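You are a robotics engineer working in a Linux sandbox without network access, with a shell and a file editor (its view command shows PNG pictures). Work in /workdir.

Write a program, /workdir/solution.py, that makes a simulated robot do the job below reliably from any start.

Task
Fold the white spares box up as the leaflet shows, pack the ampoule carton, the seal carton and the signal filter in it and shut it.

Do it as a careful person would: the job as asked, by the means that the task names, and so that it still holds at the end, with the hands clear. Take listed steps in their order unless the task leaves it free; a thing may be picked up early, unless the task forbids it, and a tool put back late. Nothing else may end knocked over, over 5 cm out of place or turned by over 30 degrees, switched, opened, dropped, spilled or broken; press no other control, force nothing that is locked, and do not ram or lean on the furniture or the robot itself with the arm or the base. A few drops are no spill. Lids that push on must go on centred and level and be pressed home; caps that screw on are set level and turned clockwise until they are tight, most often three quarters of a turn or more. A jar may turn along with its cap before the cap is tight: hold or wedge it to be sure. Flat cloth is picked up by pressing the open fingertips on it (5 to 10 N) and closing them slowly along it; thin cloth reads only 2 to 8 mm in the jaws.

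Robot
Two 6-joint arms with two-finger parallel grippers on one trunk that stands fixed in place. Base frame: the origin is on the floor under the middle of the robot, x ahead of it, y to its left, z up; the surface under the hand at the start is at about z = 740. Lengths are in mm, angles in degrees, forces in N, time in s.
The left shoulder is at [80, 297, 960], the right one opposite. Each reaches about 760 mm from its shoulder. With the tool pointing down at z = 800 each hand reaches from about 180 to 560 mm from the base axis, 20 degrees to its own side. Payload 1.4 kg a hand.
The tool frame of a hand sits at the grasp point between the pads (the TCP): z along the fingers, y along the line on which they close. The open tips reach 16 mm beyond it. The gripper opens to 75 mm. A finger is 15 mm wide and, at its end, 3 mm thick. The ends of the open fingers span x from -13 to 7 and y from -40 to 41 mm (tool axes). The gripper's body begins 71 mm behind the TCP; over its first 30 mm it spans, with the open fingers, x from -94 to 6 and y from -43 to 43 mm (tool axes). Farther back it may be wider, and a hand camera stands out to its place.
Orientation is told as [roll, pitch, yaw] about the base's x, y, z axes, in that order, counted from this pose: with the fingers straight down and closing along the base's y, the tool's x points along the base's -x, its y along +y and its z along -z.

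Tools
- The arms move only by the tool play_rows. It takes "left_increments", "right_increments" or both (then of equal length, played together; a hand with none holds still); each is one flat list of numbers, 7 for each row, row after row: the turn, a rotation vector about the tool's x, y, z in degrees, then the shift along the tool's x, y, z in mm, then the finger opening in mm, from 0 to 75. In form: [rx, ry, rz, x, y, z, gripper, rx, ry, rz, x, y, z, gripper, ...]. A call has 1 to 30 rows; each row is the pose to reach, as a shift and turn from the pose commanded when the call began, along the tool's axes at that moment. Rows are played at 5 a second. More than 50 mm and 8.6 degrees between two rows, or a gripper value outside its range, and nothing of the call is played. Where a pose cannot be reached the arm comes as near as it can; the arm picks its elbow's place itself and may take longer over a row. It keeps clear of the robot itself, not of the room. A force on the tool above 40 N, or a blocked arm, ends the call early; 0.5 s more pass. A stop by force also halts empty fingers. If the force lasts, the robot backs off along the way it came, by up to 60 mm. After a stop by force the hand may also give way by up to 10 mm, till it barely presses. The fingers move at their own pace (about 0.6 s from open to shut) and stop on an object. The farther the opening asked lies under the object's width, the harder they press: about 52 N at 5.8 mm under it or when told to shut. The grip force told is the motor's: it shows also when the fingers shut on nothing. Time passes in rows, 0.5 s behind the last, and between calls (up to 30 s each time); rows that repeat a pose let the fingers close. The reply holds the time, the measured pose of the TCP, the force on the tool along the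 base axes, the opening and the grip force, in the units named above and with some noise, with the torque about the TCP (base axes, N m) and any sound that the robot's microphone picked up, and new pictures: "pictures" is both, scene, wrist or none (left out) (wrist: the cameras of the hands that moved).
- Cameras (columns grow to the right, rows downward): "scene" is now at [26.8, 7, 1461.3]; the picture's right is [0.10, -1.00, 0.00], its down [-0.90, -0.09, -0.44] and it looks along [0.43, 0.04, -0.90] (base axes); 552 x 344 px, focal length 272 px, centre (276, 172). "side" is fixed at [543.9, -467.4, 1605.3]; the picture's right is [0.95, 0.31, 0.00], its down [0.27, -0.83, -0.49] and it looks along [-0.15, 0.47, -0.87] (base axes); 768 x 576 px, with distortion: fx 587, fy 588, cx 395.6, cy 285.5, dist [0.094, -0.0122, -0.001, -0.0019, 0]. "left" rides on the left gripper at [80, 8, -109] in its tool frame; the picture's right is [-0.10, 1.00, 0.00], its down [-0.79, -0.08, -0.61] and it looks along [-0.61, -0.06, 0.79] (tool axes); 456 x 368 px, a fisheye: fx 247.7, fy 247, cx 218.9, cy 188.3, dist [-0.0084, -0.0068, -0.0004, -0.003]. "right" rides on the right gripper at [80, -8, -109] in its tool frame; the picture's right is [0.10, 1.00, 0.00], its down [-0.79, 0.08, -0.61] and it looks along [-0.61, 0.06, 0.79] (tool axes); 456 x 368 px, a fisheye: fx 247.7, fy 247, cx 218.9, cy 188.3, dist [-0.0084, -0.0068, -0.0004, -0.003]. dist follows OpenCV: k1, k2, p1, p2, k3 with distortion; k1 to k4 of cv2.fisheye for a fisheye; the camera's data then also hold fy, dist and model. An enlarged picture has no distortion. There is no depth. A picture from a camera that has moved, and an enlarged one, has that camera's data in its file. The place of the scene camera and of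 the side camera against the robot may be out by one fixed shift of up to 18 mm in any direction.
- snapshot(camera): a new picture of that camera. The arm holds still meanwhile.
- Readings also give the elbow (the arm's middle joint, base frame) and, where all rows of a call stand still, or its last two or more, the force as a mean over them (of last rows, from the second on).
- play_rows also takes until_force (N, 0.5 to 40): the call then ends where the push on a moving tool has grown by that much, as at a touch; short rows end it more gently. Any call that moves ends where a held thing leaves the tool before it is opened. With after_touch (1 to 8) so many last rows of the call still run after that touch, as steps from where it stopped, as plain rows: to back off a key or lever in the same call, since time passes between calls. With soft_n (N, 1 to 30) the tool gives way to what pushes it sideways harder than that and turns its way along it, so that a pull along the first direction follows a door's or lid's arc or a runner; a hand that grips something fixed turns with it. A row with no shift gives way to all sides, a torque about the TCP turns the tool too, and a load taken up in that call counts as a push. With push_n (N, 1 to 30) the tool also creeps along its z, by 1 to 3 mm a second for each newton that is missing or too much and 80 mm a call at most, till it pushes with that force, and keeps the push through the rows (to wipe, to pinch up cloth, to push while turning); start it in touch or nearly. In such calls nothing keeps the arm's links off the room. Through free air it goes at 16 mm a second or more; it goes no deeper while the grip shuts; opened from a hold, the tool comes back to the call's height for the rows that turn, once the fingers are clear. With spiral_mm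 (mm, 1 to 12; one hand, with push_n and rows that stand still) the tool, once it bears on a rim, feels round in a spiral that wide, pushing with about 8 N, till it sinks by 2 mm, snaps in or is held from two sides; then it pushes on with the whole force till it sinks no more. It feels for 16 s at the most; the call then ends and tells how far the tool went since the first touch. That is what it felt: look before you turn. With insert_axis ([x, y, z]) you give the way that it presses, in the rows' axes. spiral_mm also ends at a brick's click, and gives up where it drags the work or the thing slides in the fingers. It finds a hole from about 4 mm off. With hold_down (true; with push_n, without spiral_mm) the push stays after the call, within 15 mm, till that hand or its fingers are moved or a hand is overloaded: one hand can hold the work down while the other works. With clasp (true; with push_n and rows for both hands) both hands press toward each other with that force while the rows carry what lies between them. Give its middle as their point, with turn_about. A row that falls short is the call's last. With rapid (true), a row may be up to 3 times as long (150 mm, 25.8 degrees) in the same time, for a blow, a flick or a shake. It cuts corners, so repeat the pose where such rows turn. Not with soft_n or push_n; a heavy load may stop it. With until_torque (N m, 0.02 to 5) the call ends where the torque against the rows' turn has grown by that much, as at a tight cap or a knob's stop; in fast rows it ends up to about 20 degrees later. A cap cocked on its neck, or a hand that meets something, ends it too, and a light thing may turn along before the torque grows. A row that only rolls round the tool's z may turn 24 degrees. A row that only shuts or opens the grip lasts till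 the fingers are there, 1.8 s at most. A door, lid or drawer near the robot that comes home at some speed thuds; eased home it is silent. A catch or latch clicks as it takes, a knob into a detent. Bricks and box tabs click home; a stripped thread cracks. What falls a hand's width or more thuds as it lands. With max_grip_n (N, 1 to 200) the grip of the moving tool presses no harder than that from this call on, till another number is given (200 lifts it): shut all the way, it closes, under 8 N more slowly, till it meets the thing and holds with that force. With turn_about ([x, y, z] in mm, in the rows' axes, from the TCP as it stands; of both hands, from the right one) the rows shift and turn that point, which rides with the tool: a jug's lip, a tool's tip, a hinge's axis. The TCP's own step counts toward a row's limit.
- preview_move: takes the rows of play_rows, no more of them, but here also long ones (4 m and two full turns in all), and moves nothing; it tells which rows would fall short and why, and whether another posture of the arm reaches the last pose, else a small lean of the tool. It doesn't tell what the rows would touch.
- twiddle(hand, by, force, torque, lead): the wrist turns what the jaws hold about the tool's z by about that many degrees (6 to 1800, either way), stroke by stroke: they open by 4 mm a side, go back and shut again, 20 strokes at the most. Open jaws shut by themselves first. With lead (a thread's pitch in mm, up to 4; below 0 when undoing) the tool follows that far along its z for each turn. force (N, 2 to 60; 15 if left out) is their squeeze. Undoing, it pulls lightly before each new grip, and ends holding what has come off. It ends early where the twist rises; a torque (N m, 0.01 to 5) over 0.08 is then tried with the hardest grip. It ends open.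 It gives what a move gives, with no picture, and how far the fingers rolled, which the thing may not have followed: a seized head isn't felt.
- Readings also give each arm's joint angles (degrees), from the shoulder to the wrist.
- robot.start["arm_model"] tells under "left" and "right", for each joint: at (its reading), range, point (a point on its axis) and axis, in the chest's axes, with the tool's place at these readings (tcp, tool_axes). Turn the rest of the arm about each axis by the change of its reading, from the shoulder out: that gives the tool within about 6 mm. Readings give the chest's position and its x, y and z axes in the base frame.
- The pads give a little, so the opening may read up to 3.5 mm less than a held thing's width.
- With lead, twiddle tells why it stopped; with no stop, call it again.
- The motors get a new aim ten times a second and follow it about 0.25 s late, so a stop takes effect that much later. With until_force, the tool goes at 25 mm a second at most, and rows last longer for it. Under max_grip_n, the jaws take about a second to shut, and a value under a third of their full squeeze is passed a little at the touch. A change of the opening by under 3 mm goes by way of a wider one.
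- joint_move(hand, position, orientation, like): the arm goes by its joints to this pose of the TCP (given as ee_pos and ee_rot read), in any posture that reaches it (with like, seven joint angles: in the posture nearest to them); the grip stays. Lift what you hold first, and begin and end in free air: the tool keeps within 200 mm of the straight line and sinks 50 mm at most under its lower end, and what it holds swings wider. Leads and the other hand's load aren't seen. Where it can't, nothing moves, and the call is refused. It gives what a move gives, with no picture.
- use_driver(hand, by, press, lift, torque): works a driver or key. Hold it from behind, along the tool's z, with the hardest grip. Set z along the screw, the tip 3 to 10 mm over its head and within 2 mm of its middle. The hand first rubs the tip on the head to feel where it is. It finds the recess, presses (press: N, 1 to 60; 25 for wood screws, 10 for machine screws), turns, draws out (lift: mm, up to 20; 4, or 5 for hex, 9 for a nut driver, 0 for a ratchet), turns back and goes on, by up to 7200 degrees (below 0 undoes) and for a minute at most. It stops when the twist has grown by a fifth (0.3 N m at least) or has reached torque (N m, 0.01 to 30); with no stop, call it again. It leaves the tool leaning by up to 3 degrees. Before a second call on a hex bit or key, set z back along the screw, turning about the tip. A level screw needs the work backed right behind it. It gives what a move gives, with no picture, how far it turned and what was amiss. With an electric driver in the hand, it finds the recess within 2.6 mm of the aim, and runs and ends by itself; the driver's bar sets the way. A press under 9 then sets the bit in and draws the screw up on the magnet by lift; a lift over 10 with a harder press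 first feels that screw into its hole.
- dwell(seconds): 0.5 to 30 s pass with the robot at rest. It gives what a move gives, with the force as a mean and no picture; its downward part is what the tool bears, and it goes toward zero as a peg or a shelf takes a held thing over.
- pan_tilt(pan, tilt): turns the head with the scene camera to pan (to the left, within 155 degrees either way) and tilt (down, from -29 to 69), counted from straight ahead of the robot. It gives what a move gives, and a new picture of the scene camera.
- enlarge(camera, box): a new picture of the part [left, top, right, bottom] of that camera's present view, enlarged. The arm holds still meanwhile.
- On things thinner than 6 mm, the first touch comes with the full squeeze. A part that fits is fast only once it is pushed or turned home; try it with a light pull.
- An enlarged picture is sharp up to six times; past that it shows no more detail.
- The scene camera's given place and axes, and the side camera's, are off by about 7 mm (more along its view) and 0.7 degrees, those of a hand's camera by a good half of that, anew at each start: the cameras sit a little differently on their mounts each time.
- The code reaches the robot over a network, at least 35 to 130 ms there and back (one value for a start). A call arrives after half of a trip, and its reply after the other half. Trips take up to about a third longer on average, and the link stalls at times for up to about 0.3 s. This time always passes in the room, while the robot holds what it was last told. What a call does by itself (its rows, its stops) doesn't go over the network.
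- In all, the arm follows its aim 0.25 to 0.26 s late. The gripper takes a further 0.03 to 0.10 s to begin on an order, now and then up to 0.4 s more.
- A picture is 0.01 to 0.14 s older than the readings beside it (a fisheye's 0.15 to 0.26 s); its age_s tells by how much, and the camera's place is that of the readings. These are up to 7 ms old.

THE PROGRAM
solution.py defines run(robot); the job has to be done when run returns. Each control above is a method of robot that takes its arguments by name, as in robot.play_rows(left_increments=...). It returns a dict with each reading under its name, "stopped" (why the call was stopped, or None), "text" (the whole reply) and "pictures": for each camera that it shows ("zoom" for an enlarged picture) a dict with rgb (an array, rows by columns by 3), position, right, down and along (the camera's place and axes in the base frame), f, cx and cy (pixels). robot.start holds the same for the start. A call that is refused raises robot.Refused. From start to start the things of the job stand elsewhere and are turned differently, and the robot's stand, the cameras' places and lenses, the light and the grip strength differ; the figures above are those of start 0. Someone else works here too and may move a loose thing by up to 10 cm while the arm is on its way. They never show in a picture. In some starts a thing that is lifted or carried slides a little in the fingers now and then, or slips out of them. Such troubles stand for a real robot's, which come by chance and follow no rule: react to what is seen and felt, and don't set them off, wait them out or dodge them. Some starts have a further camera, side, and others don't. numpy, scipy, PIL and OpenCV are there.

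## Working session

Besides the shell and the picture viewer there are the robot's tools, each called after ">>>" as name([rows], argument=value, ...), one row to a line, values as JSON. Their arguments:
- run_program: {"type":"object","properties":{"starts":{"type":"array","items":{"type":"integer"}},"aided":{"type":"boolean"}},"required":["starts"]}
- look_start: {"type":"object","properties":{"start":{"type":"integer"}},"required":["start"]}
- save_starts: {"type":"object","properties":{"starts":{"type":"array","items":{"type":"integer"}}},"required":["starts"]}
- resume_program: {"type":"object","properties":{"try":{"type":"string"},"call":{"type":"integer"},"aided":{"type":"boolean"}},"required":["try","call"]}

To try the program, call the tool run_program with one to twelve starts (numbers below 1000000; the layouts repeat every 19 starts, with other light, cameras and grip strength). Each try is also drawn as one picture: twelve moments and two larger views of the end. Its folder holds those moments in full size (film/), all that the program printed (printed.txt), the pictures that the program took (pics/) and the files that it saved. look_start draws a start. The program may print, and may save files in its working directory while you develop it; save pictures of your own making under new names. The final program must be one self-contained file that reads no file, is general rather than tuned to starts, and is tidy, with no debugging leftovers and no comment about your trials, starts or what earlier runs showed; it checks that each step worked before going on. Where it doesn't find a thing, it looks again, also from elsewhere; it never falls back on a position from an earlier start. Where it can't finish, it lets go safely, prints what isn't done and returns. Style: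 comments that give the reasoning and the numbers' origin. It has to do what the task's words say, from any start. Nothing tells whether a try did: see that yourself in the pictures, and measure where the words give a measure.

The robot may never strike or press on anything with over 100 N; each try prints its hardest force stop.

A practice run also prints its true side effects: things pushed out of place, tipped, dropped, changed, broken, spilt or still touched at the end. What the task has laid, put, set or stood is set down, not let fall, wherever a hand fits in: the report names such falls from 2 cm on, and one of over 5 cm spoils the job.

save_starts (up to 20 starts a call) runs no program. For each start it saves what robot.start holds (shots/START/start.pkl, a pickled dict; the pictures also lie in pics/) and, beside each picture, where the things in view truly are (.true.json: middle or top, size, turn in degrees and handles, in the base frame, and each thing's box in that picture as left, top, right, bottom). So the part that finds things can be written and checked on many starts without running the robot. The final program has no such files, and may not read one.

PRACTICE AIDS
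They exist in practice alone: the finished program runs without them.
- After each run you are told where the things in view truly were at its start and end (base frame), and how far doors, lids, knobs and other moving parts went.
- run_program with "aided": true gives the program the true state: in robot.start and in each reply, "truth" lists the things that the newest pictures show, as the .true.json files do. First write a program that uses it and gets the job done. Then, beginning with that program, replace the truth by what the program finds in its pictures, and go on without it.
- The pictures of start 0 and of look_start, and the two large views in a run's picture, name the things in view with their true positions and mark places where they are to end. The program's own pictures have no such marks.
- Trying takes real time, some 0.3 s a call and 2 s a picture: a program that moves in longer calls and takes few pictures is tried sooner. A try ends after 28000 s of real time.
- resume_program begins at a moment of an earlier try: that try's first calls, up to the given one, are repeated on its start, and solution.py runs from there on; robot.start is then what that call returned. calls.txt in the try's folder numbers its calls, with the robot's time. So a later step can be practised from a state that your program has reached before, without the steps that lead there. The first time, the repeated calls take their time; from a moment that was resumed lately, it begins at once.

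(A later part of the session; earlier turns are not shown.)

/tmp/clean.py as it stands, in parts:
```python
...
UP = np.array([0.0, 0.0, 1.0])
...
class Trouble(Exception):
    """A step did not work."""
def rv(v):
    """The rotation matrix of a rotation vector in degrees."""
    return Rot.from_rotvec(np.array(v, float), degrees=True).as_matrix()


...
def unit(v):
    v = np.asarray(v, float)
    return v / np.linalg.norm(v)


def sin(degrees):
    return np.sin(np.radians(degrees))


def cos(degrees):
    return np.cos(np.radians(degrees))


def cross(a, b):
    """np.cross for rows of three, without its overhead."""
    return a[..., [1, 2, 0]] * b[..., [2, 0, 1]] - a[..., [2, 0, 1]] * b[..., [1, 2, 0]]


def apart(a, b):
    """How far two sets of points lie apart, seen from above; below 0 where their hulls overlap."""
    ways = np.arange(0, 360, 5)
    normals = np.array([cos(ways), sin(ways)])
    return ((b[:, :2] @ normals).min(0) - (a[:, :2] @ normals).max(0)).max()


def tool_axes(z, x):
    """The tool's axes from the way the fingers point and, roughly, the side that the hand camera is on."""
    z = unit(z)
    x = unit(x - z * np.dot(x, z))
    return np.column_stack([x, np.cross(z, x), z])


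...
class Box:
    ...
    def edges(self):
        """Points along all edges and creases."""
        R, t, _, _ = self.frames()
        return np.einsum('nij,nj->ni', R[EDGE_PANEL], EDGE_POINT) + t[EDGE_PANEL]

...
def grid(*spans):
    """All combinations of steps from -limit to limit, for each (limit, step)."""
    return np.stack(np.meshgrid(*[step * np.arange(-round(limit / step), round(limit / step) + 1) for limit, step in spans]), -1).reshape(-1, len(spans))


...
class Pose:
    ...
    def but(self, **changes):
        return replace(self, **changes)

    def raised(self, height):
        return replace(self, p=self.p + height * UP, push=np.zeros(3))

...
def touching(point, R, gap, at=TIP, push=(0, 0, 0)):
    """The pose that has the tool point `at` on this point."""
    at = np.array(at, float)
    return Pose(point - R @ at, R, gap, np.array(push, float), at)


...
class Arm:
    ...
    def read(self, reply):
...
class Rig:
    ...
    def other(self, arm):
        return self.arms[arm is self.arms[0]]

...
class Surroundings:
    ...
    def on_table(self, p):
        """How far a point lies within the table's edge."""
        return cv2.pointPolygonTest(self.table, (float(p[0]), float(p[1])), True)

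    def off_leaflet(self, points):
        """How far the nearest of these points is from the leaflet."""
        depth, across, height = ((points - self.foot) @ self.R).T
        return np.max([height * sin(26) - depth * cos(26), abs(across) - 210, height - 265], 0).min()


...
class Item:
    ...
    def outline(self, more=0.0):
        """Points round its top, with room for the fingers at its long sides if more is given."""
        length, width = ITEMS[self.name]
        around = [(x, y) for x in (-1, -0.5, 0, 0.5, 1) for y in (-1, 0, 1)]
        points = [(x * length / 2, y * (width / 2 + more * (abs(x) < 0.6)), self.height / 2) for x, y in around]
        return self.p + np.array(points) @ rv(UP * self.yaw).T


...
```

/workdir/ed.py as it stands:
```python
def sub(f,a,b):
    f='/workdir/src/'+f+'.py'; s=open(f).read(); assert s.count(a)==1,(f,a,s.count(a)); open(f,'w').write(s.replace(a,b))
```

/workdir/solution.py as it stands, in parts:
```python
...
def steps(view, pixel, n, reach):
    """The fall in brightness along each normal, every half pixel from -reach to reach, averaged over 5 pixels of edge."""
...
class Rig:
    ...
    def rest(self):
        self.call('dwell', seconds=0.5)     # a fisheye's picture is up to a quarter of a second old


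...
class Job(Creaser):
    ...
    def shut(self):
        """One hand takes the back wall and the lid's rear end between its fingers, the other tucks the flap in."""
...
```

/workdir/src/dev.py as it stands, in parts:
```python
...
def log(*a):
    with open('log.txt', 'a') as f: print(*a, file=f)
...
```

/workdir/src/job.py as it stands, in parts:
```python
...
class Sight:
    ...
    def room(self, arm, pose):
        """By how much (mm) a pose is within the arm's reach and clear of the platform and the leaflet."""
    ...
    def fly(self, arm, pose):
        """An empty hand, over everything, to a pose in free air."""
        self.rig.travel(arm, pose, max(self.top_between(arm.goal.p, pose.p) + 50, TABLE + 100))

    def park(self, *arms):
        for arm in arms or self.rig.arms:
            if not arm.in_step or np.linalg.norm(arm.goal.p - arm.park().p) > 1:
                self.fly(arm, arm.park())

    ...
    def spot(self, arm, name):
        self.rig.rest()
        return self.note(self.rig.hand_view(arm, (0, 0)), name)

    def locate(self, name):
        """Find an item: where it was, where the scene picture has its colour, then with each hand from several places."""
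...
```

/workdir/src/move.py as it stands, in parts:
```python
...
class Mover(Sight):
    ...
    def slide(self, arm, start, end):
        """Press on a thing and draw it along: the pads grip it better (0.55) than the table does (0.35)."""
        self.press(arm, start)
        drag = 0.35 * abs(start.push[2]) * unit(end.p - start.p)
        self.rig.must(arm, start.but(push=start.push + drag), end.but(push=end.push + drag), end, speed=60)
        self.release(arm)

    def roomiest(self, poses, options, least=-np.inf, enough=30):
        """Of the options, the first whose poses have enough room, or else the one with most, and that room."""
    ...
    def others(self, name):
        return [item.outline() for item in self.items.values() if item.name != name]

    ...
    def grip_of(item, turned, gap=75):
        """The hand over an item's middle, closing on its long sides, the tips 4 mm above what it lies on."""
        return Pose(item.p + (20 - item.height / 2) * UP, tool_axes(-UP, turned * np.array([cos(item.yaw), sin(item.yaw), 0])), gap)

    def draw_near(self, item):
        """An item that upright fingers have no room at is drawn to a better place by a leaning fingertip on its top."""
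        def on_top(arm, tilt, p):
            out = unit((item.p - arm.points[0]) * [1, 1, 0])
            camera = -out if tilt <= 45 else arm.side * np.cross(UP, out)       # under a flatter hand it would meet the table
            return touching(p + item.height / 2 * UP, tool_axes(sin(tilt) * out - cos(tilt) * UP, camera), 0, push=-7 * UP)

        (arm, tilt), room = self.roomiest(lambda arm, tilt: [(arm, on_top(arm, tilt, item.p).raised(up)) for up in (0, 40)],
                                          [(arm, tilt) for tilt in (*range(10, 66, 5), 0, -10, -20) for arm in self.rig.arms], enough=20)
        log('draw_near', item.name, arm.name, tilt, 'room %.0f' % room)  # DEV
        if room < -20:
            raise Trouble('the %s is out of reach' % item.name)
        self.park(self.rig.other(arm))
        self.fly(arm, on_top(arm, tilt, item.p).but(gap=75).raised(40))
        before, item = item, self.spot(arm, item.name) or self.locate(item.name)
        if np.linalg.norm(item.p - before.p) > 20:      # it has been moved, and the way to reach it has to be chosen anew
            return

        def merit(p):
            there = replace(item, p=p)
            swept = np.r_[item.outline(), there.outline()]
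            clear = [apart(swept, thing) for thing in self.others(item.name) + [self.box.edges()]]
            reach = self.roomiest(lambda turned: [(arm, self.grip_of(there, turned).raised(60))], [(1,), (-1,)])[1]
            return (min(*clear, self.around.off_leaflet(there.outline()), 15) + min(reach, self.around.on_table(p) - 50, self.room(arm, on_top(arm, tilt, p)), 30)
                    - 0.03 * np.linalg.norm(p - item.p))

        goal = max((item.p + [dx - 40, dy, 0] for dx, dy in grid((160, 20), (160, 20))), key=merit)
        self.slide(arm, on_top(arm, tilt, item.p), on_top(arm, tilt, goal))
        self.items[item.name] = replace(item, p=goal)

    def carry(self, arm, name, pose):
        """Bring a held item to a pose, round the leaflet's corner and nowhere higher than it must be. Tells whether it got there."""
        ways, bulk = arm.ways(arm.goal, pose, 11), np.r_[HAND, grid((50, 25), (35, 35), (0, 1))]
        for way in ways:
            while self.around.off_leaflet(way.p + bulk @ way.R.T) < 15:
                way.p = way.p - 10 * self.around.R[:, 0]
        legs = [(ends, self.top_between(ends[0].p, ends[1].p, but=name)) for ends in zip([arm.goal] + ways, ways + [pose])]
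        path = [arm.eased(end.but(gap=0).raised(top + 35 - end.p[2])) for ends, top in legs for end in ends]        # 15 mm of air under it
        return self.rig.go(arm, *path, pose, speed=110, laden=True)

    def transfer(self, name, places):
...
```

>>> run_program(starts=[68], aided=true)

```text
start 68: the program ran to its end; ended at 215 s after 135 calls; force stops 0; side effects: none; picture: runs/067_start68/film.png
truly, at the start (base frame, mm): white spares box middle [419.0, -66.0, 741.0], turned 4.0 degrees; ampoule carton middle [333.0, -492.0, 750.0], turned -94.0 degrees; white spares box inside top [419.0, -64.0, 743.0], turned 4.0 degrees; seal carton middle [483.0, -355.0, 750.0], turned 173.0 degrees; signal filter middle [631.0, 226.0, 750.0], turned -100.0 degrees; white spares box left back ear middle [286.0, 29.0, 741.0], turned to 0.0 degrees (shut 90.0, open 0.0); white spares box left side middle [294.0, -75.0, 741.0], turned to 0.0 degrees (shut 90.0, open 0.0); white spares box left lid wing middle [288.0, 134.0, 741.0], turned to 0.0 degrees (shut 90.0, open 0.0); white spares box back wall middle [411.0, 40.0, 741.0], turned to -0.0 degrees (shut 90.0, open 0.0); white spares box lid middle [403.0, 140.0, 741.0], turned to 0.0 degrees (shut 90.0, open 0.0); white spares box left front ear middle [302.0, -183.0, 741.0], turned to -0.0 degrees (shut 90.0, open 0.0); white spares box inner wall middle [431.0, -225.0, 741.0], turned to -0.0 degrees (shut 90.0, open 0.0); white spares box wall top middle [429.0, -199.0, 741.0], turned to -0.0 degrees (shut 90.0, open 0.0); white spares box front wall middle [427.0, -171.0, 741.0], turned to -0.0 degrees (shut 90.0, open 0.0); white spares box lid flap middle [396.0, 236.0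, 741.0], turned to 0.0 degrees (shut 90.0, open 0.0); white spares box right back ear middle [536.0, 49.0, 741.0], turned to 0.0 degrees (shut 90.0, open 0.0)
truly, at the end (base frame, mm): white spares box middle [419.0, -66.0, 741.0], turned 4.0 degrees; ampoule carton middle [333.0, -492.0, 750.0], turned -94.0 degrees; white spares box inside top [419.0, -64.0, 743.0], turned 4.0 degrees; seal carton middle [483.0, -355.0, 750.0], turned 173.0 degrees; signal filter middle [615.0, 228.0, 750.0], turned -100.0 degrees
truly, parts that move: white spares box left back ear turns from 90 (shut) to 0 (open) degrees: 0 at the start, 0 to 0 on the way, 0 at the end; white spares box left side turns from 90 (shut) to 0 (open) degrees: 0 at the start, 0 to 0 on the way, 0 at the end; white spares box left lid wing turns from 90 (shut) to 0 (open) degrees: 0 at the start, 0 to 0 on the way, 0 at the end; white spares box back wall turns from 90 (shut) to 0 (open) degrees: -0 at the start, -0 to -0 on the way, -0 at the end; white spares box lid turns from 90 (shut) to 0 (open) degrees: 0 at the start, 0 to 0 on the way, 0 at the end; white spares box left front ear turns from 90 (shut) to 0 (open) degrees: -0 at the start, -0 to -0 on the way, -0 at the end; white spares box inner wall turns from 90 (shut) to 0 (open) degrees: -0 at the start, -0 to -0 on the way, -0 at the end; white spares box wall top turns from 90 (shut) to 0 (open) degrees: -0 at the start, -0 to -0 on the way, -0 at the end
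```

```bash
cd /workdir && sed -n '/MARK cal/,$p' runs/067_start68/log.txt | cut -c1-150
```

```text
MARK cal 86 134.7
  item signal filter [632.3 217.5] 77.0 t135 ('TRUE', [631.0, 226.0, 750.0], -100.0, 0)
  item signal filter [633.1 217.5] 77.0 t135 ('TRUE', [631.0, 226.0, 750.0], -100.0, 0)
tilt 30 room 4.0140010951515706
pressed t143 [635.4 219.2  25.4] F [1.4 0.6 9.3] lag 52 ([631.0, 226.0, 750.0], -100.0, 0)
drawn 10 t144 [635.3 218.5  26.3] F [ 3.3 -0.7  6.9] lag 58 ([631.0, 226.0, 750.0], -100.0, 0)
drawn 25 t145 [606.3 222.8  13. ] F [0.  0.2 1.7] lag 41 ([629.0, 226.0, 750.0], -100.0, 0)
  item signal filter [630.3 218.2] 78.0 t156 ('TRUE', [628.0, 226.0, 750.0], -100.0, 0)
tilt 30 room 4.674351023570864
pressed t162 [633.3 219.1  25. ] F [1.6 1.1 4.3] lag 25 ([628.0, 226.0, 750.0], -100.0, 0)
drawn 10 t164 [633.8 219.1  26.2] F [ 3.9 -1.   2.2] lag 31 ([628.0, 226.0, 750.0], -100.0, 0)
drawn 25 t165 [622.7 222.   27.8] F [ 7.7 -1.   2.6] lag 32 ([615.0, 228.0, 750.0], -100.0, 0)
  item signal filter [616.9 219.2] 76.0 t175 ('TRUE', [615.0, 228.0, 750.0], -100.0, 0)
tilt 45 room 31.211939831254153
pressed t182 [617.8 220.1  26. ] F [-2.1 -0.3  8.9] lag 64 ([615.0, 228.0, 750.0], -100.0, 0)
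drawn 10 t183 [617.4 220.9  27.9] F [3.1 0.9 6.7] lag 68 ([615.0, 228.0, 750.0], -100.0, 0)
drawn 25 t184 [586.8 224.1   7.6] F [ 3.9 -0.3  3.9] lag 43 ([615.0, 228.0, 750.0], -100.0, 0)
MARK end 124 186.1
    > play_rows left hand out of reach, approached as far as the arm can: row 8 (row 8: joint 4 at its end (1 is at the shoulder); short by 10.0 mm an
  resync left [ 3.  -0.6 14.6]
END t202  | 419 -66 741 y4 t0
```

```bash
cd /workdir && python3 - <<'EOF'
m=open('src/move.py').read()
a=m.index('    def draw_near('); b=m.index('    def carry(')
m=m[:a]+'''    def draw_near(self, item):
        """An item that upright fingers have no room at is drawn to a better place by leaning ones.

        They press on a carton's top. The filter holds to the table better than to them, so they rake it from behind.
        """
        def drawing(arm, tilt, p):
            """Under a hand that leans by over 40 degrees the camera would meet things, so there it is turned aside."""
            out = unit((item.p - arm.points[0]) * [1, 1, 0])
            aside = arm.side * np.cross(UP, out)
            R = tool_axes(sin(tilt) * out - cos(tilt) * UP, -out if tilt <= 40 else aside)
            if not raked(tilt):
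                return touching(p + item.height / 2 * UP, R, 0, push=-7 * UP)
            behind = ((item.outline() - item.p) @ out).max() + 8 + 18 * sin(tilt)
            return touching(p + behind * out + (8 - item.height / 2) * UP, R, 0.5 * np.ptp(item.outline() @ aside) * (tilt <= 40))

        def raked(tilt):
            return item.name == 'signal filter' and tilt > 0

        (arm, tilt), room = self.roomiest(lambda arm, tilt: [(arm, drawing(arm, tilt, item.p).raised(up)) for up in (0, 40)],
                                          [(arm, tilt) for tilt in (*range(10, 66, 5), 0, -10, -20) for arm in self.rig.arms], enough=15)
        log('draw_near', item.name, arm.name, tilt, 'room %.0f' % room)  # DEV
        if room < -20:
            raise Trouble('the %s is out of reach' % item.name)
        self.park(self.rig.other(arm))
        self.fly(arm, drawing(arm, tilt, item.p).but(gap=75).raised(45))
        before, item = item, self.spot(arm, item.name) or self.locate(item.name)
        if np.linalg.norm(item.p - before.p) > 20:      # it has been moved, and the way to reach it has to be chosen anew
            return

        def merit(p):
            there = replace(item, p=p)
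            swept = np.r_[item.outline(), there.outline()]
            clear = [apart(swept, thing) for thing in self.others(item.name) + [self.box.edges()]]
            reach = self.roomiest(lambda turned: [(arm, self.grip_of(there, turned).raised(60))], [(1,), (-1,)])[1]
            return (min(*clear, self.around.off_leaflet(there.outline()), 15) + min(reach, self.around.on_table(p) - 50, self.room(arm, drawing(arm, tilt, p)), 30)
                    - 0.03 * np.linalg.norm(p - item.p))

        # Off a rake it would slip sideways, unless that is drawn nearly straight back.
        home = unit((arm.points[0] - item.p) * [1, 1, 0])
        goal = max((item.p + rv(turn * UP) @ home * (far + 120) for turn, far in grid((25, 12.5) if raked(tilt) else (180, 12), (90, 15))), key=merit)
        self.slide(arm, drawing(arm, tilt, item.p), drawing(arm, tilt, goal + 20 * raked(tilt) * unit(goal - item.p)))      # it trails the tips
        self.items[item.name] = replace(item, p=goal)
        self.locate(item.name)

'''+m[b:]
open('src/move.py','w').write(m)
EOF
./mk LAST=prepare QUIET=1; ./lv 66/78 'MARK pack' 40 | grep -v look | cut -c1-150 | head -16
```

```text
MARK pack 696 1192.9
 item ampoule carton [ 267.6 -377. ] 90.0 t1217 ('TRUE', [271.0, -377.0, 750.0], -89.0, 0)
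 item ampoule carton [ 271.8 -382.8] 90.0 t1222 ('TRUE', [271.0, -377.0, 750.0], -89.0, 0)
grip ampoule carton r t1226 [ -74.7 -341.5 4.4] F [-0.5 1.2 1.1] g 46.6 28.9 be-=94 fw=90 lid=20 fl=59 | 354 -41 741 y-1 t0
down ampoule carton r t1237 [ 24.6 -23.8 4.9] F [-2. -1.1 2.8] g 46.6 29.9 be-=94 be+=94 fw=90 bw=44 lid=20 | 354 -41 741 y-1 t0
 item ampoule carton [380.7 -65.2] 179.0 t1240 ('TRUE', [377.0, -64.0, 753.0], -1.0, 0)
 item seal carton [ 348.9 -380.2] 87.0 t1247 ('TRUE', [351.0, -378.0, 750.0], -89.0, 0)
 item seal carton [ 445.5 -396.9] 90.0 t1252 ('TRUE', [448.0, -395.0, 750.0], -89.0, 0)
 item seal carton [ 449.9 -399.4] 90.0 t1255 ('TRUE', [448.0, -395.0, 750.0], -89.0, 0)
grip seal carton r t1260 [ 102.2 -354.2 3.5] F [-0.6 0.4 0.9] g 40.7 29.7 be+=94 fw=90 lid=20 fl=59 | 354 -41 741 y-1 t0
 > play_rows stopped in row 18 (right hand): the held thing left the tool; the commanded pose is now the measured one
TROUBLE the seal carton slipped out be-=94 be+=94 fw=90 bw=44 lid=19 | 354 -37 741 y-1 t0
 resync left [0. 1. 0.6]
 resync right [1. 1. 6.4]
 item seal carton [381.4 -4. ] 179.0 t1289 ('TRUE', [380.0, 0.0, 753.0], -1.0, 0)
 item signal filter [ 348.7 -462.8] 2.0 t1289 ('TRUE', [351.0, -460.0, 750.0], 0.0, 0)
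```

>>> run_program(starts=[68,87,86,93], aided=true)

```text
start 68: the program ran to its end; ended at 231 s after 135 calls; force stops 0; side effects: none; picture: runs/068_start68/film.png
truly, at the start (base frame, mm): white spares box middle [419.0, -66.0, 741.0], turned 4.0 degrees; ampoule carton middle [333.0, -492.0, 750.0], turned -94.0 degrees; white spares box inside top [419.0, -64.0, 743.0], turned 4.0 degrees; seal carton middle [483.0, -355.0, 750.0], turned 173.0 degrees; signal filter middle [631.0, 226.0, 750.0], turned -100.0 degrees; white spares box left back ear middle [286.0, 29.0, 741.0], turned to 0.0 degrees (shut 90.0, open 0.0); white spares box left side middle [294.0, -75.0, 741.0], turned to 0.0 degrees (shut 90.0, open 0.0); white spares box left lid wing middle [288.0, 134.0, 741.0], turned to 0.0 degrees (shut 90.0, open 0.0); white spares box back wall middle [411.0, 40.0, 741.0], turned to -0.0 degrees (shut 90.0, open 0.0); white spares box lid middle [403.0, 140.0, 741.0], turned to 0.0 degrees (shut 90.0, open 0.0); white spares box left front ear middle [302.0, -183.0, 741.0], turned to -0.0 degrees (shut 90.0, open 0.0); white spares box inner wall middle [431.0, -225.0, 741.0], turned to -0.0 degrees (shut 90.0, open 0.0); white spares box wall top middle [429.0, -199.0, 741.0], turned to -0.0 degrees (shut 90.0, open 0.0); white spares box front wall middle [427.0, -171.0, 741.0], turned to -0.0 degrees (shut 90.0, open 0.0); white spares box lid flap middle [396.0, 236.0, 741.0], turned to 0.0 degrees (shut 90.0, open 0.0); white spares box right back ear middle [536.0, 49.0, 741.0], turned to 0.0 degrees (shut 90.0, open 0.0)
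truly, at the end (base frame, mm): white spares box middle [419.0, -65.0, 741.0], turned 4.0 degrees; ampoule carton middle [333.0, -492.0, 750.0], turned -94.0 degrees; white spares box inside top [419.0, -63.0, 743.0], turned 4.0 degrees; seal carton middle [483.0, -355.0, 750.0], turned 173.0 degrees; signal filter middle [262.0, -377.0, 750.0], turned -90.0 degrees
truly, parts that move: white spares box left back ear turns from 90 (shut) to 0 (open) degrees: 0 at the start, 0 to 0 on the way, 0 at the end; white spares box left side turns from 90 (shut) to 0 (open) degrees: 0 at the start, 0 to 0 on the way, 0 at the end; white spares box left lid wing turns from 90 (shut) to 0 (open) degrees: 0 at the start, 0 to 0 on the way, 0 at the end; white spares box back wall turns from 90 (shut) to 0 (open) degrees: -0 at the start, -0 to -0 on the way, 0 at the end; white spares box lid turns from 90 (shut) to 0 (open) degrees: 0 at the start, 0 to 0 on the way, -0 at the end; white spares box left front ear turns from 90 (shut) to 0 (open) degrees: -0 at the start, -0 to -0 on the way, -0 at the end; white spares box inner wall turns from 90 (shut) to 0 (open) degrees: -0 at the start, -0 to -0 on the way, -0 at the end; white spares box wall top turns from 90 (shut) to 0 (open) degrees: -0 at the start, -0 to -0 on the way, -0 at the end

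start 87: the program ran to its end; ended at 249 s after 147 calls; force stops 0; side effects: none; picture: runs/068_start87/film.png
truly, at the start (base frame, mm): white spares box middle [419.0, -66.0, 741.0], turned 4.0 degrees; ampoule carton middle [333.0, -492.0, 750.0], turned -94.0 degrees; white spares box inside top [419.0, -64.0, 743.0], turned 4.0 degrees; seal carton middle [483.0, -355.0, 750.0], turned 173.0 degrees; signal filter middle [631.0, 226.0, 750.0], turned -100.0 degrees; white spares box left front ear middle [302.0, -183.0, 741.0], turned to -0.0 degrees (shut 90.0, open 0.0); white spares box inner wall middle [431.0, -225.0, 741.0], turned to -0.0 degrees (shut 90.0, open 0.0); white spares box wall top middle [429.0, -199.0, 741.0], turned to -0.0 degrees (shut 90.0, open 0.0); white spares box front wall middle [427.0, -171.0, 741.0], turned to -0.0 degrees (shut 90.0, open 0.0); white spares box lid flap middle [396.0, 236.0, 741.0], turned to 0.0 degrees (shut 90.0, open 0.0); white spares box left side middle [294.0, -75.0, 741.0], turned to 0.0 degrees (shut 90.0, open 0.0); white spares box left lid wing middle [288.0, 134.0, 741.0], turned to 0.0 degrees (shut 90.0, open 0.0); white spares box right front ear middle [552.0, -163.0, 741.0], turned to -0.0 degrees (shut 90.0, open 0.0); white spares box lid middle [403.0, 140.0, 741.0], turned to 0.0 degrees (shut 90.0, open 0.0); white spares box left back ear middle [286.0, 29.0, 741.0], turned to 0.0 degrees (shut 90.0, open 0.0); white spares box right side middle [544.0, -56.0, 741.0], turned to 0.0 degrees (shut 90.0, open 0.0)
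truly, at the end (base frame, mm): white spares box middle [419.0, -65.0, 741.0], turned 4.0 degrees; ampoule carton middle [333.0, -492.0, 750.0], turned -94.0 degrees; white spares box inside top [419.0, -63.0, 743.0], turned 4.0 degrees; seal carton middle [276.0, -401.0, 750.0], turned 91.0 degrees; signal filter middle [353.0, -385.0, 750.0], turned 1.0 degrees
truly, parts that move: white spares box left front ear turns from 90 (shut) to 0 (open) degrees: -0 at the start, -0 to -0 on the way, -0 at the end; white spares box inner wall turns from 90 (shut) to 0 (open) degrees: -0 at the start, -0 to -0 on the way, -0 at the end; white spares box wall top turns from 90 (shut) to 0 (open) degrees: -0 at the start, -0 to -0 on the way, -0 at the end; white spares box front wall turns from 90 (shut) to 0 (open) degrees: -0 at the start, -0 to -0 on the way, -0 at the end; white spares box lid flap turns from 90 (shut) to 0 (open) degrees: 0 at the start, 0 to 0 on the way, 0 at the end; white spares box left side turns from 90 (shut) to 0 (open) degrees: 0 at the start, 0 to 0 on the way, 0 at the end; white spares box left lid wing turns from 90 (shut) to 0 (open) degrees: 0 at the start, 0 to 0 on the way, 0 at the end; white spares box right front ear turns from 90 (shut) to 0 (open) degrees: -0 at the start, -0 to -0 on the way, -0 at the end

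start 86: the program ran to its end; ended at 208 s after 124 calls; force stops 0; side effects: none; picture: runs/068_start86/film.png
truly, at the start (base frame, mm): white spares box middle [428.0, -128.0, 741.0], turned -12.0 degrees; ampoule carton middle [343.0, -416.0, 750.0], turned -41.0 degrees; white spares box inside top [428.0, -127.0, 743.0], turned -12.0 degrees; seal carton middle [646.0, -366.0, 750.0], turned -137.0 degrees; signal filter middle [450.0, 271.0, 750.0], turned -106.0 degrees; white spares box left front ear middle [283.0, -208.0, 741.0], turned to -0.0 degrees (shut 90.0, open 0.0); white spares box left back ear middle [326.0, 0.0, 741.0], turned to 0.0 degrees (shut 90.0, open 0.0); white spares box wall top middle [401.0, -259.0, 741.0], turned to -0.0 degrees (shut 90.0, open 0.0); white spares box inner wall middle [396.0, -285.0, 741.0], turned to -0.0 degrees (shut 90.0, open 0.0); white spares box front wall middle [407.0, -232.0, 741.0], turned to -0.0 degrees (shut 90.0, open 0.0); white spares box left lid wing middle [357.0, 100.0, 741.0], turned to 0.0 degrees (shut 90.0, open 0.0); white spares box left side middle [305.0, -103.0, 741.0], turned to 0.0 degrees (shut 90.0, open 0.0); white spares box back wall middle [449.0, -25.0, 741.0], turned to -0.0 degrees (shut 90.0, open 0.0); white spares box lid middle [469.0, 74.0, 741.0], turned to 0.0 degrees (shut 90.0, open 0.0); white spares box right front ear middle [529.0, -259.0, 741.0], turned to -0.0 degrees (shut 90.0, open 0.0); white spares box lid flap middle [489.0, 168.0, 741.0], turned to 0.0 degrees (shut 90.0, open 0.0)
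truly, at the end (base frame, mm): white spares box middle [428.0, -127.0, 741.0], turned -12.0 degrees; ampoule carton middle [343.0, -416.0, 750.0], turned -41.0 degrees; white spares box inside top [428.0, -125.0, 743.0], turned -12.0 degrees; seal carton middle [646.0, -366.0, 750.0], turned -137.0 degrees; signal filter middle [348.0, -519.0, 750.0], turned -90.0 degrees
truly, parts that move: white spares box left front ear turns from 90 (shut) to 0 (open) degrees: -0 at the start, -0 to -0 on the way, 0 at the end; white spares box left back ear turns from 90 (shut) to 0 (open) degrees: 0 at the start, 0 to 0 on the way, 0 at the end; white spares box wall top turns from 90 (shut) to 0 (open) degrees: -0 at the start, -0 to -0 on the way, -0 at the end; white spares box inner wall turns from 90 (shut) to 0 (open) degrees: -0 at the start, -0 to -0 on the way, -0 at the end; white spares box front wall turns from 90 (shut) to 0 (open) degrees: -0 at the start, -0 to -0 on the way, 0 at the end; white spares box left lid wing turns from 90 (shut) to 0 (open) degrees: 0 at the start, 0 to 0 on the way, 0 at the end; white spares box left side turns from 90 (shut) to 0 (open) degrees: 0 at the start, 0 to 0 on the way, 0 at the end; white spares box back wall turns from 90 (shut) to 0 (open) degrees: -0 at the start, -0 to -0 on the way, 0 at the end

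start 93: the program ran to its end; ended at 241 s after 147 calls; force stops 0; side effects: none; picture: runs/068_start93/film.png
truly, at the start (base frame, mm): white spares box middle [435.0, 0.0, 741.0], turned 29.0 degrees; ampoule carton middle [316.0, -247.0, 750.0], turned 4.0 degrees; white spares box inside top [434.0, 2.0, 743.0], turned 29.0 degrees; seal carton middle [496.0, -255.0, 750.0], turned 134.0 degrees; signal filter middle [554.0, 396.0, 750.0], turned -78.0 degrees; white spares box left front ear middle [377.0, -154.0, 741.0], turned to -0.0 degrees (shut 90.0, open 0.0); white spares box left side middle [325.0, -60.0, 741.0], turned to 0.0 degrees (shut 90.0, open 0.0); white spares box wall top middle [499.0, -116.0, 741.0], turned to -0.0 degrees (shut 90.0, open 0.0); white spares box front wall middle [486.0, -92.0, 741.0], turned to -0.0 degrees (shut 90.0, open 0.0); white spares box lid middle [336.0, 181.0, 741.0], turned to 0.0 degrees (shut 90.0, open 0.0); white spares box inner wall middle [512.0, -140.0, 741.0], turned to -0.0 degrees (shut 90.0, open 0.0); white spares box back wall middle [384.0, 93.0, 741.0], turned to -0.0 degrees (shut 90.0, open 0.0); white spares box left lid wing middle [233.0, 128.0, 741.0], turned to 0.0 degrees (shut 90.0, open 0.0); white spares box left back ear middle [274.0, 32.0, 741.0], turned to 0.0 degrees (shut 90.0, open 0.0); white spares box lid flap middle [289.0, 265.0, 741.0], turned to 0.0 degrees (shut 90.0, open 0.0); white spares box right lid wing middle [435.0, 239.0, 741.0], turned to 0.0 degrees (shut 90.0, open 0.0)
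truly, at the end (base frame, mm): white spares box middle [435.0, 0.0, 741.0], turned 29.0 degrees; ampoule carton middle [274.0, -402.0, 750.0], turned -90.0 degrees; white spares box inside top [434.0, 1.0, 743.0], turned 29.0 degrees; seal carton middle [351.0, -405.0, 750.0], turned 90.0 degrees; signal filter middle [433.0, -403.0, 750.0], turned -90.0 degrees
truly, parts that move: white spares box left front ear turns from 90 (shut) to 0 (open) degrees: -0 at the start, -0 to -0 on the way, 0 at the end; white spares box left side turns from 90 (shut) to 0 (open) degrees: 0 at the start, 0 to 0 on the way, 0 at the end; white spares box wall top turns from 90 (shut) to 0 (open) degrees: -0 at the start, -0 to -0 on the way, -0 at the end; white spares box front wall turns from 90 (shut) to 0 (open) degrees: -0 at the start, -0 to -0 on the way, 0 at the end; white spares box lid turns from 90 (shut) to 0 (open) degrees: 0 at the start, 0 to 0 on the way, -0 at the end; white spares box inner wall turns from 90 (shut) to 0 (open) degrees: -0 at the start, -0 to -0 on the way, -0 at the end; white spares box back wall turns from 90 (shut) to 0 (open) degrees: -0 at the start, -0 to -0 on the way, 0 at the end; white spares box left lid wing turns from 90 (shut) to 0 (open) degrees: 0 at the start, 0 to 0 on the way, 0 at the end
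```

```bash
cd /workdir && for s in 68 87 86 93; do echo == $s; sed -n '/draw_near/,$p' runs/068_start$s/log.txt | grep -v "^grip\|^down\|resync" | cut -c1-120 | head -8; tail -1 runs/068_start$s/log.txt; done
```

```text
== 68
draw_near signal filter left 40 room 1
  item signal filter [638.2 217.8] 77.0 t143 ('TRUE', [631.0, 226.0, 750.0], -100.0, 0)
  item signal filter [535.4 279.4] 80.0 t160 ('TRUE', [532.0, 288.0, 750.0], -98.0, 0)
  item signal filter [537.3 279.3] 83.0 t166 ('TRUE', [532.0, 288.0, 750.0], -98.0, 0)
  item signal filter [352.6  -1.6] 2.0 t185 ('TRUE', [342.0, 7.0, 753.0], 0.0, 0)
  item signal filter [351.6   2. ] 179.0 t193 ('TRUE', [342.0, 7.0, 753.0], 0.0, 0)
  item signal filter [ 269.8 -385. ] 90.0 t212 ('TRUE', [262.0, -377.0, 750.0], -90.0, 0)
MARK end 128 211.8
END t218  | 419 -65 741 y4 t0
== 87
draw_near signal filter left 40 room 2
  item signal filter [628.9 241.6] 79.0 t162 ('TRUE', [631.0, 226.0, 750.0], -100.0, 0)
  item signal filter [523.8 298.7] 83.0 t180 ('TRUE', [532.0, 284.0, 750.0], -95.0, 0)
  item signal filter [526.4 298.5] 84.0 t185 ('TRUE', [532.0, 284.0, 750.0], -95.0, 0)
  item signal filter [350.5   1.5] 2.0 t204 ('TRUE', [353.0, -14.0, 753.0], 0.0, 0)
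  item signal filter [351.5   5.1] 179.0 t212 ('TRUE', [353.0, -14.0, 753.0], 0.0, 0)
  item signal filter [ 347.4 -364.9] 0.0 t231 ('TRUE', [353.0, -385.0, 750.0], 1.0, 0)
MARK end 140 230.7
END t236  | 419 -65 741 y4 t0
== 86
END t196  | 428 -127 741 y-12 t0
== 93
END t229  | 435 0 741 y29 t0
```

```bash
cd /workdir && python3 - <<'EOF'
from ed import sub
sub('kin','''"""Fold the white spares box, pack it and shut it."""
''','''"""Fold the white spares box, pack it and shut it.

The blank's shape is known, so it serves to calibrate the scene camera and both arms. From then on a model of the box
is fitted to the pictures before and after each step, and a step is repeated till the model shows that it has worked.
The arms are soft: a push is made by aiming as far beyond the touch as the joints will yield.

Card springs back by about half, so each crease is folded well past the angle at which it is to rest. The order is the
leaflet's, except that the lid's wings and flap are creased before the back wall is raised, while the table backs the lid.
Lengths are in mm, angles in degrees, forces in N.
"""
''')
sub('steps','''        except Trouble as trouble:
            print('Not done: %s (%s).' % (', '.join(what for what, _ in steps[k:]), trouble))
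            break
''','''        except Exception as trouble:        # also a fit that has nothing to go by: the hands must let go in any case
            print('Not done: %s (%s).' % (', '.join(what for what, _ in steps[k:]), trouble))
            break
    else:
        print('The box is folded, packed and shut.')
''')
EOF
./fin; cp -r src old/src_068; cp solution.py old/clean_068.py
python3 - <<'EOF'
import ast,builtins,re
src=open('/workdir/solution.py').read(); t=ast.parse(src)
defined={n.name for n in ast.walk(t) if isinstance(n,(ast.FunctionDef,ast.ClassDef))}|{n.id for n in ast.walk(t) if isinstance(n,ast.Name) and isinstance(n.ctx,ast.Store)}|{a.arg for n in ast.walk(t) if isinstance(n,ast.arguments) for a in n.args+n.kwonlyargs+[x for x in (n.vararg,n.kwarg) if x]}|{(a.asname or a.name) for n in ast.walk(t) if isinstance(n,(ast.Import,ast.ImportFrom)) for a in n.names}|{n.name for n in ast.walk(t) if isinstance(n,ast.ExceptHandler)}
used={n.id for n in ast.walk(t) if isinstance(n,ast.Name) and isinstance(n.ctx,ast.Load)}; attrs={n.attr for n in ast.walk(t) if isinstance(n,ast.Attribute) and isinstance(n.ctx,ast.Load)}
print('undefined',used-defined-set(dir(builtins)))
print('unused',{d for d in defined if d and d not in used and d not in attrs and not d.startswith('_')})
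print('attrs set, never read',{n.attr for n in ast.walk(t) if isinstance(n,ast.Attribute) and isinstance(n.ctx,ast.Store)}-attrs)
for f in ast.walk(t):
    if isinstance(f,ast.FunctionDef):
        st={n.id for n in ast.walk(f) if isinstance(n,ast.Name) and isinstance(n.ctx,ast.Store)}|{a.arg for a in f.args.args}; ld={n.id for n in ast.walk(f) if isinstance(n,ast.Name) and isinstance(n.ctx,ast.Load)}
        if st-ld-{'_','self'}: print('  local unused',f.name,st-ld-{'_','self'})
print('longest',sorted(map(len,src.splitlines()))[-8:], re.findall(r'open\(|pickle|truth|DEV',src))
EOF
```

```text
2097 lines
undefined set()
unused {'run'}
attrs set, never read set()
  local unused calibrate {'misses'}
  local unused match {'error'}
longest [150, 150, 152, 153, 153, 155, 155, 163] []
```

```bash
cd /workdir && ls && cat fin && cat mk && wc -l src/*.py solution.py && grep -n "misses\|error" src/job.py src/arm.py src/see.py && awk 'length>140{print FILENAME": "FNR": "length}' solution.py | wc -l
```

```text
e1.py
ed.py
exp.py
exp_ear.py
exp_pinch.py
fin
geo.py
l2
l3
l4
lc
ld.py
lg
lg2
lib.py
lt
lv
mk
mont.py
old
pics
rect.py
rg.py
ri.py
runs
rv.py
sheet.py
shots
sm
solution.py
src
st.py
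start0
summ.py
sv.py
sv2.py
t.py
t10.py
t11.py
t2.py
t3.py
t5.py
t6.py
t7.py
t8.py
t8b.py
t9.py
t_a.py
t_b.py
t_cal.py
t_pv.py
t_ramp.py
t_sv.py
t_wig.py
#!/usr/bin/env python3
# builds the clean program: ./fin [out]
import sys,re,os
os.chdir('/workdir')
src=''.join(open('src/%s.py'%n).read() for n in open('src/ORDER').read().split() if n!='dev')
src=''.join(l for l in src.splitlines(True) if not l.rstrip().endswith('# DEV'))
compile(src,'solution.py','exec'); open(sys.argv[1] if len(sys.argv)>1 else 'solution.py','w').write(src); print(src.count('\n'),'lines')
#!/usr/bin/env python3
# usage: mk [file.py...] [RUNNUMBER[/START]:mark[:stage]] [LAST=stage] [QUIET=1] [KEEP=1]
import sys,glob,base64,pickle,os
os.chdir('/workdir')
fs=[a for a in sys.argv[1:] if a.endswith('.py')]; res=[]; opt=dict(LAST='',QUIET='',KEEP='')
for a in sys.argv[1:]:
    if '=' in a: k,v=a.split('='); opt[k]=v
    elif ':' in a:
        n,m,*stg=a.split(':'); n,_,st=n.partition('/'); d=glob.glob('runs/%03d_start%s'%(int(n),st or '*'))[0]; b=open(d+'/mark_%s.pkl'%m,'rb').read()
        res.append((stg[0] if stg else m,base64.b64encode(b).decode())); print('try',d,'call',pickle.loads(b)['n'])
src=''.join(open(f).read() for f in ['src/%s.py'%n for n in open('src/ORDER').read().split()]+fs)+'RESUME = %r\n'%res+''.join('%s = %r\n'%kv for kv in opt.items())
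compile(src,'solution.py','exec'); open('solution.py','w').write(src)
   334 src/arm.py
   140 src/box.py
    92 src/dev.py
   199 src/find.py
   201 src/fold.py
   220 src/job.py
    69 src/kin.py
   287 src/move.py
   269 src/see.py
   419 src/steps.py
  2097 solution.py
  4327 total
src/job.py:16:        self.scene_error = np.zeros(3), np.eye(3)
src/job.py:90:        view.p, view.R = view.p + self.scene_error[0], self.scene_error[1] @ view.R
src/job.py:104:                    self.scene_error = view.p - p, view.R @ R.T
src/job.py:116:            p, axes = arm.camera(pose.p, pose.R, arm.error)
src/job.py:134:        """Learn an arm's errors. That holds only if the blank lay still meanwhile."""
src/job.py:136:            sightings, arm.error = [], np.zeros(len(UNKNOWN))
src/job.py:141:                    misses = arm.calibrate(sightings)
src/job.py:142:            log('cal', arm.name, len(sightings), misses, 't%.0f' % Count.clock, T())  # DEV
src/job.py:156:        _, error = fit(views, box, place=(4, 1.5), tilt=(0.8, 0.2), folds=folds, reaches=(7, 5, 3, 2, 2))
src/job.py:157:        seen(box, views, error)  # DEV
src/job.py:167:        # What error this arm has left is put on the box, so that it cancels when the hand reaches for it.
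src/arm.py:59:    """One arm: its kinematics, its errors as the hand camera shows them, its readings and its aim."""
src/arm.py:77:        self.error = np.zeros(len(UNKNOWN))
src/arm.py:117:    def truly(self, q, load, weight, error):
src/arm.py:119:        p, R, _, _ = self.chain(q + error[:6] + error[6:12] * weight + FLEX * (weight + load))
src/arm.py:120:        turn = rv(error[15:18])
src/arm.py:121:        return WORK + turn @ (p - WORK) + error[12:15], turn @ R
src/arm.py:123:    def camera(self, p, R, error):
src/arm.py:124:        return p + R @ (self.mount[0] + error[18:21]), R @ rv(error[21:24]) @ self.mount[1]
src/arm.py:128:        turn = rv(self.error[15:18])
src/arm.py:129:        p = WORK + turn.T @ (pose.p - WORK - self.error[12:15])
src/arm.py:132:        return q - self.error[:6] - self.error[6:12] * weight - FLEX * (weight + load) - np.degrees(load / STIFFNESS), spare
src/arm.py:152:        return [start.toward(end, t).but(R=self.truly(q0 + t * (q1 - q0), 0, 0, self.error)[1]) for t in np.arange(1, count + 1) / (count + 1)]
src/arm.py:161:        self.p, self.R = self.truly(self.q, self.load, self.weight, self.error)
src/arm.py:167:        """Fit the arm's errors to where its camera truly was: (joints, weight, place, axes, information) each."""
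src/arm.py:172:        def misses(error):
src/arm.py:173:            out = [error / UNKNOWN]
src/arm.py:175:                p1, R1 = self.camera(*self.truly(q, 0, weight, error), error)
src/arm.py:179:        result = least_squares(misses, self.error, loss='soft_l1', f_scale=2, x_scale=UNKNOWN, ftol=1e-3)
src/arm.py:180:        self.error = result.x
src/arm.py:181:        self.p, self.R = self.truly(self.q, self.load, self.weight, self.error)
src/arm.py:323:        view.p, view.R = arm.camera(arm.p, arm.R, arm.error)
src/see.py:166:    Returns the information matrix of the first camera's pose, and the standard error of each crease.
src/see.py:178:            # Neighbouring points share their errors, so each counts as one good to only a pixel and a half.
src/see.py:189:    error = np.zeros(len(sigma))
src/see.py:190:    error[free] = np.sqrt(np.diag(np.linalg.inv(H[np.ix_(free, free)] + prior)))
src/see.py:191:    return H[:6, :6], dict(zip(NAMES, error[-len(NAMES):]))
31
```

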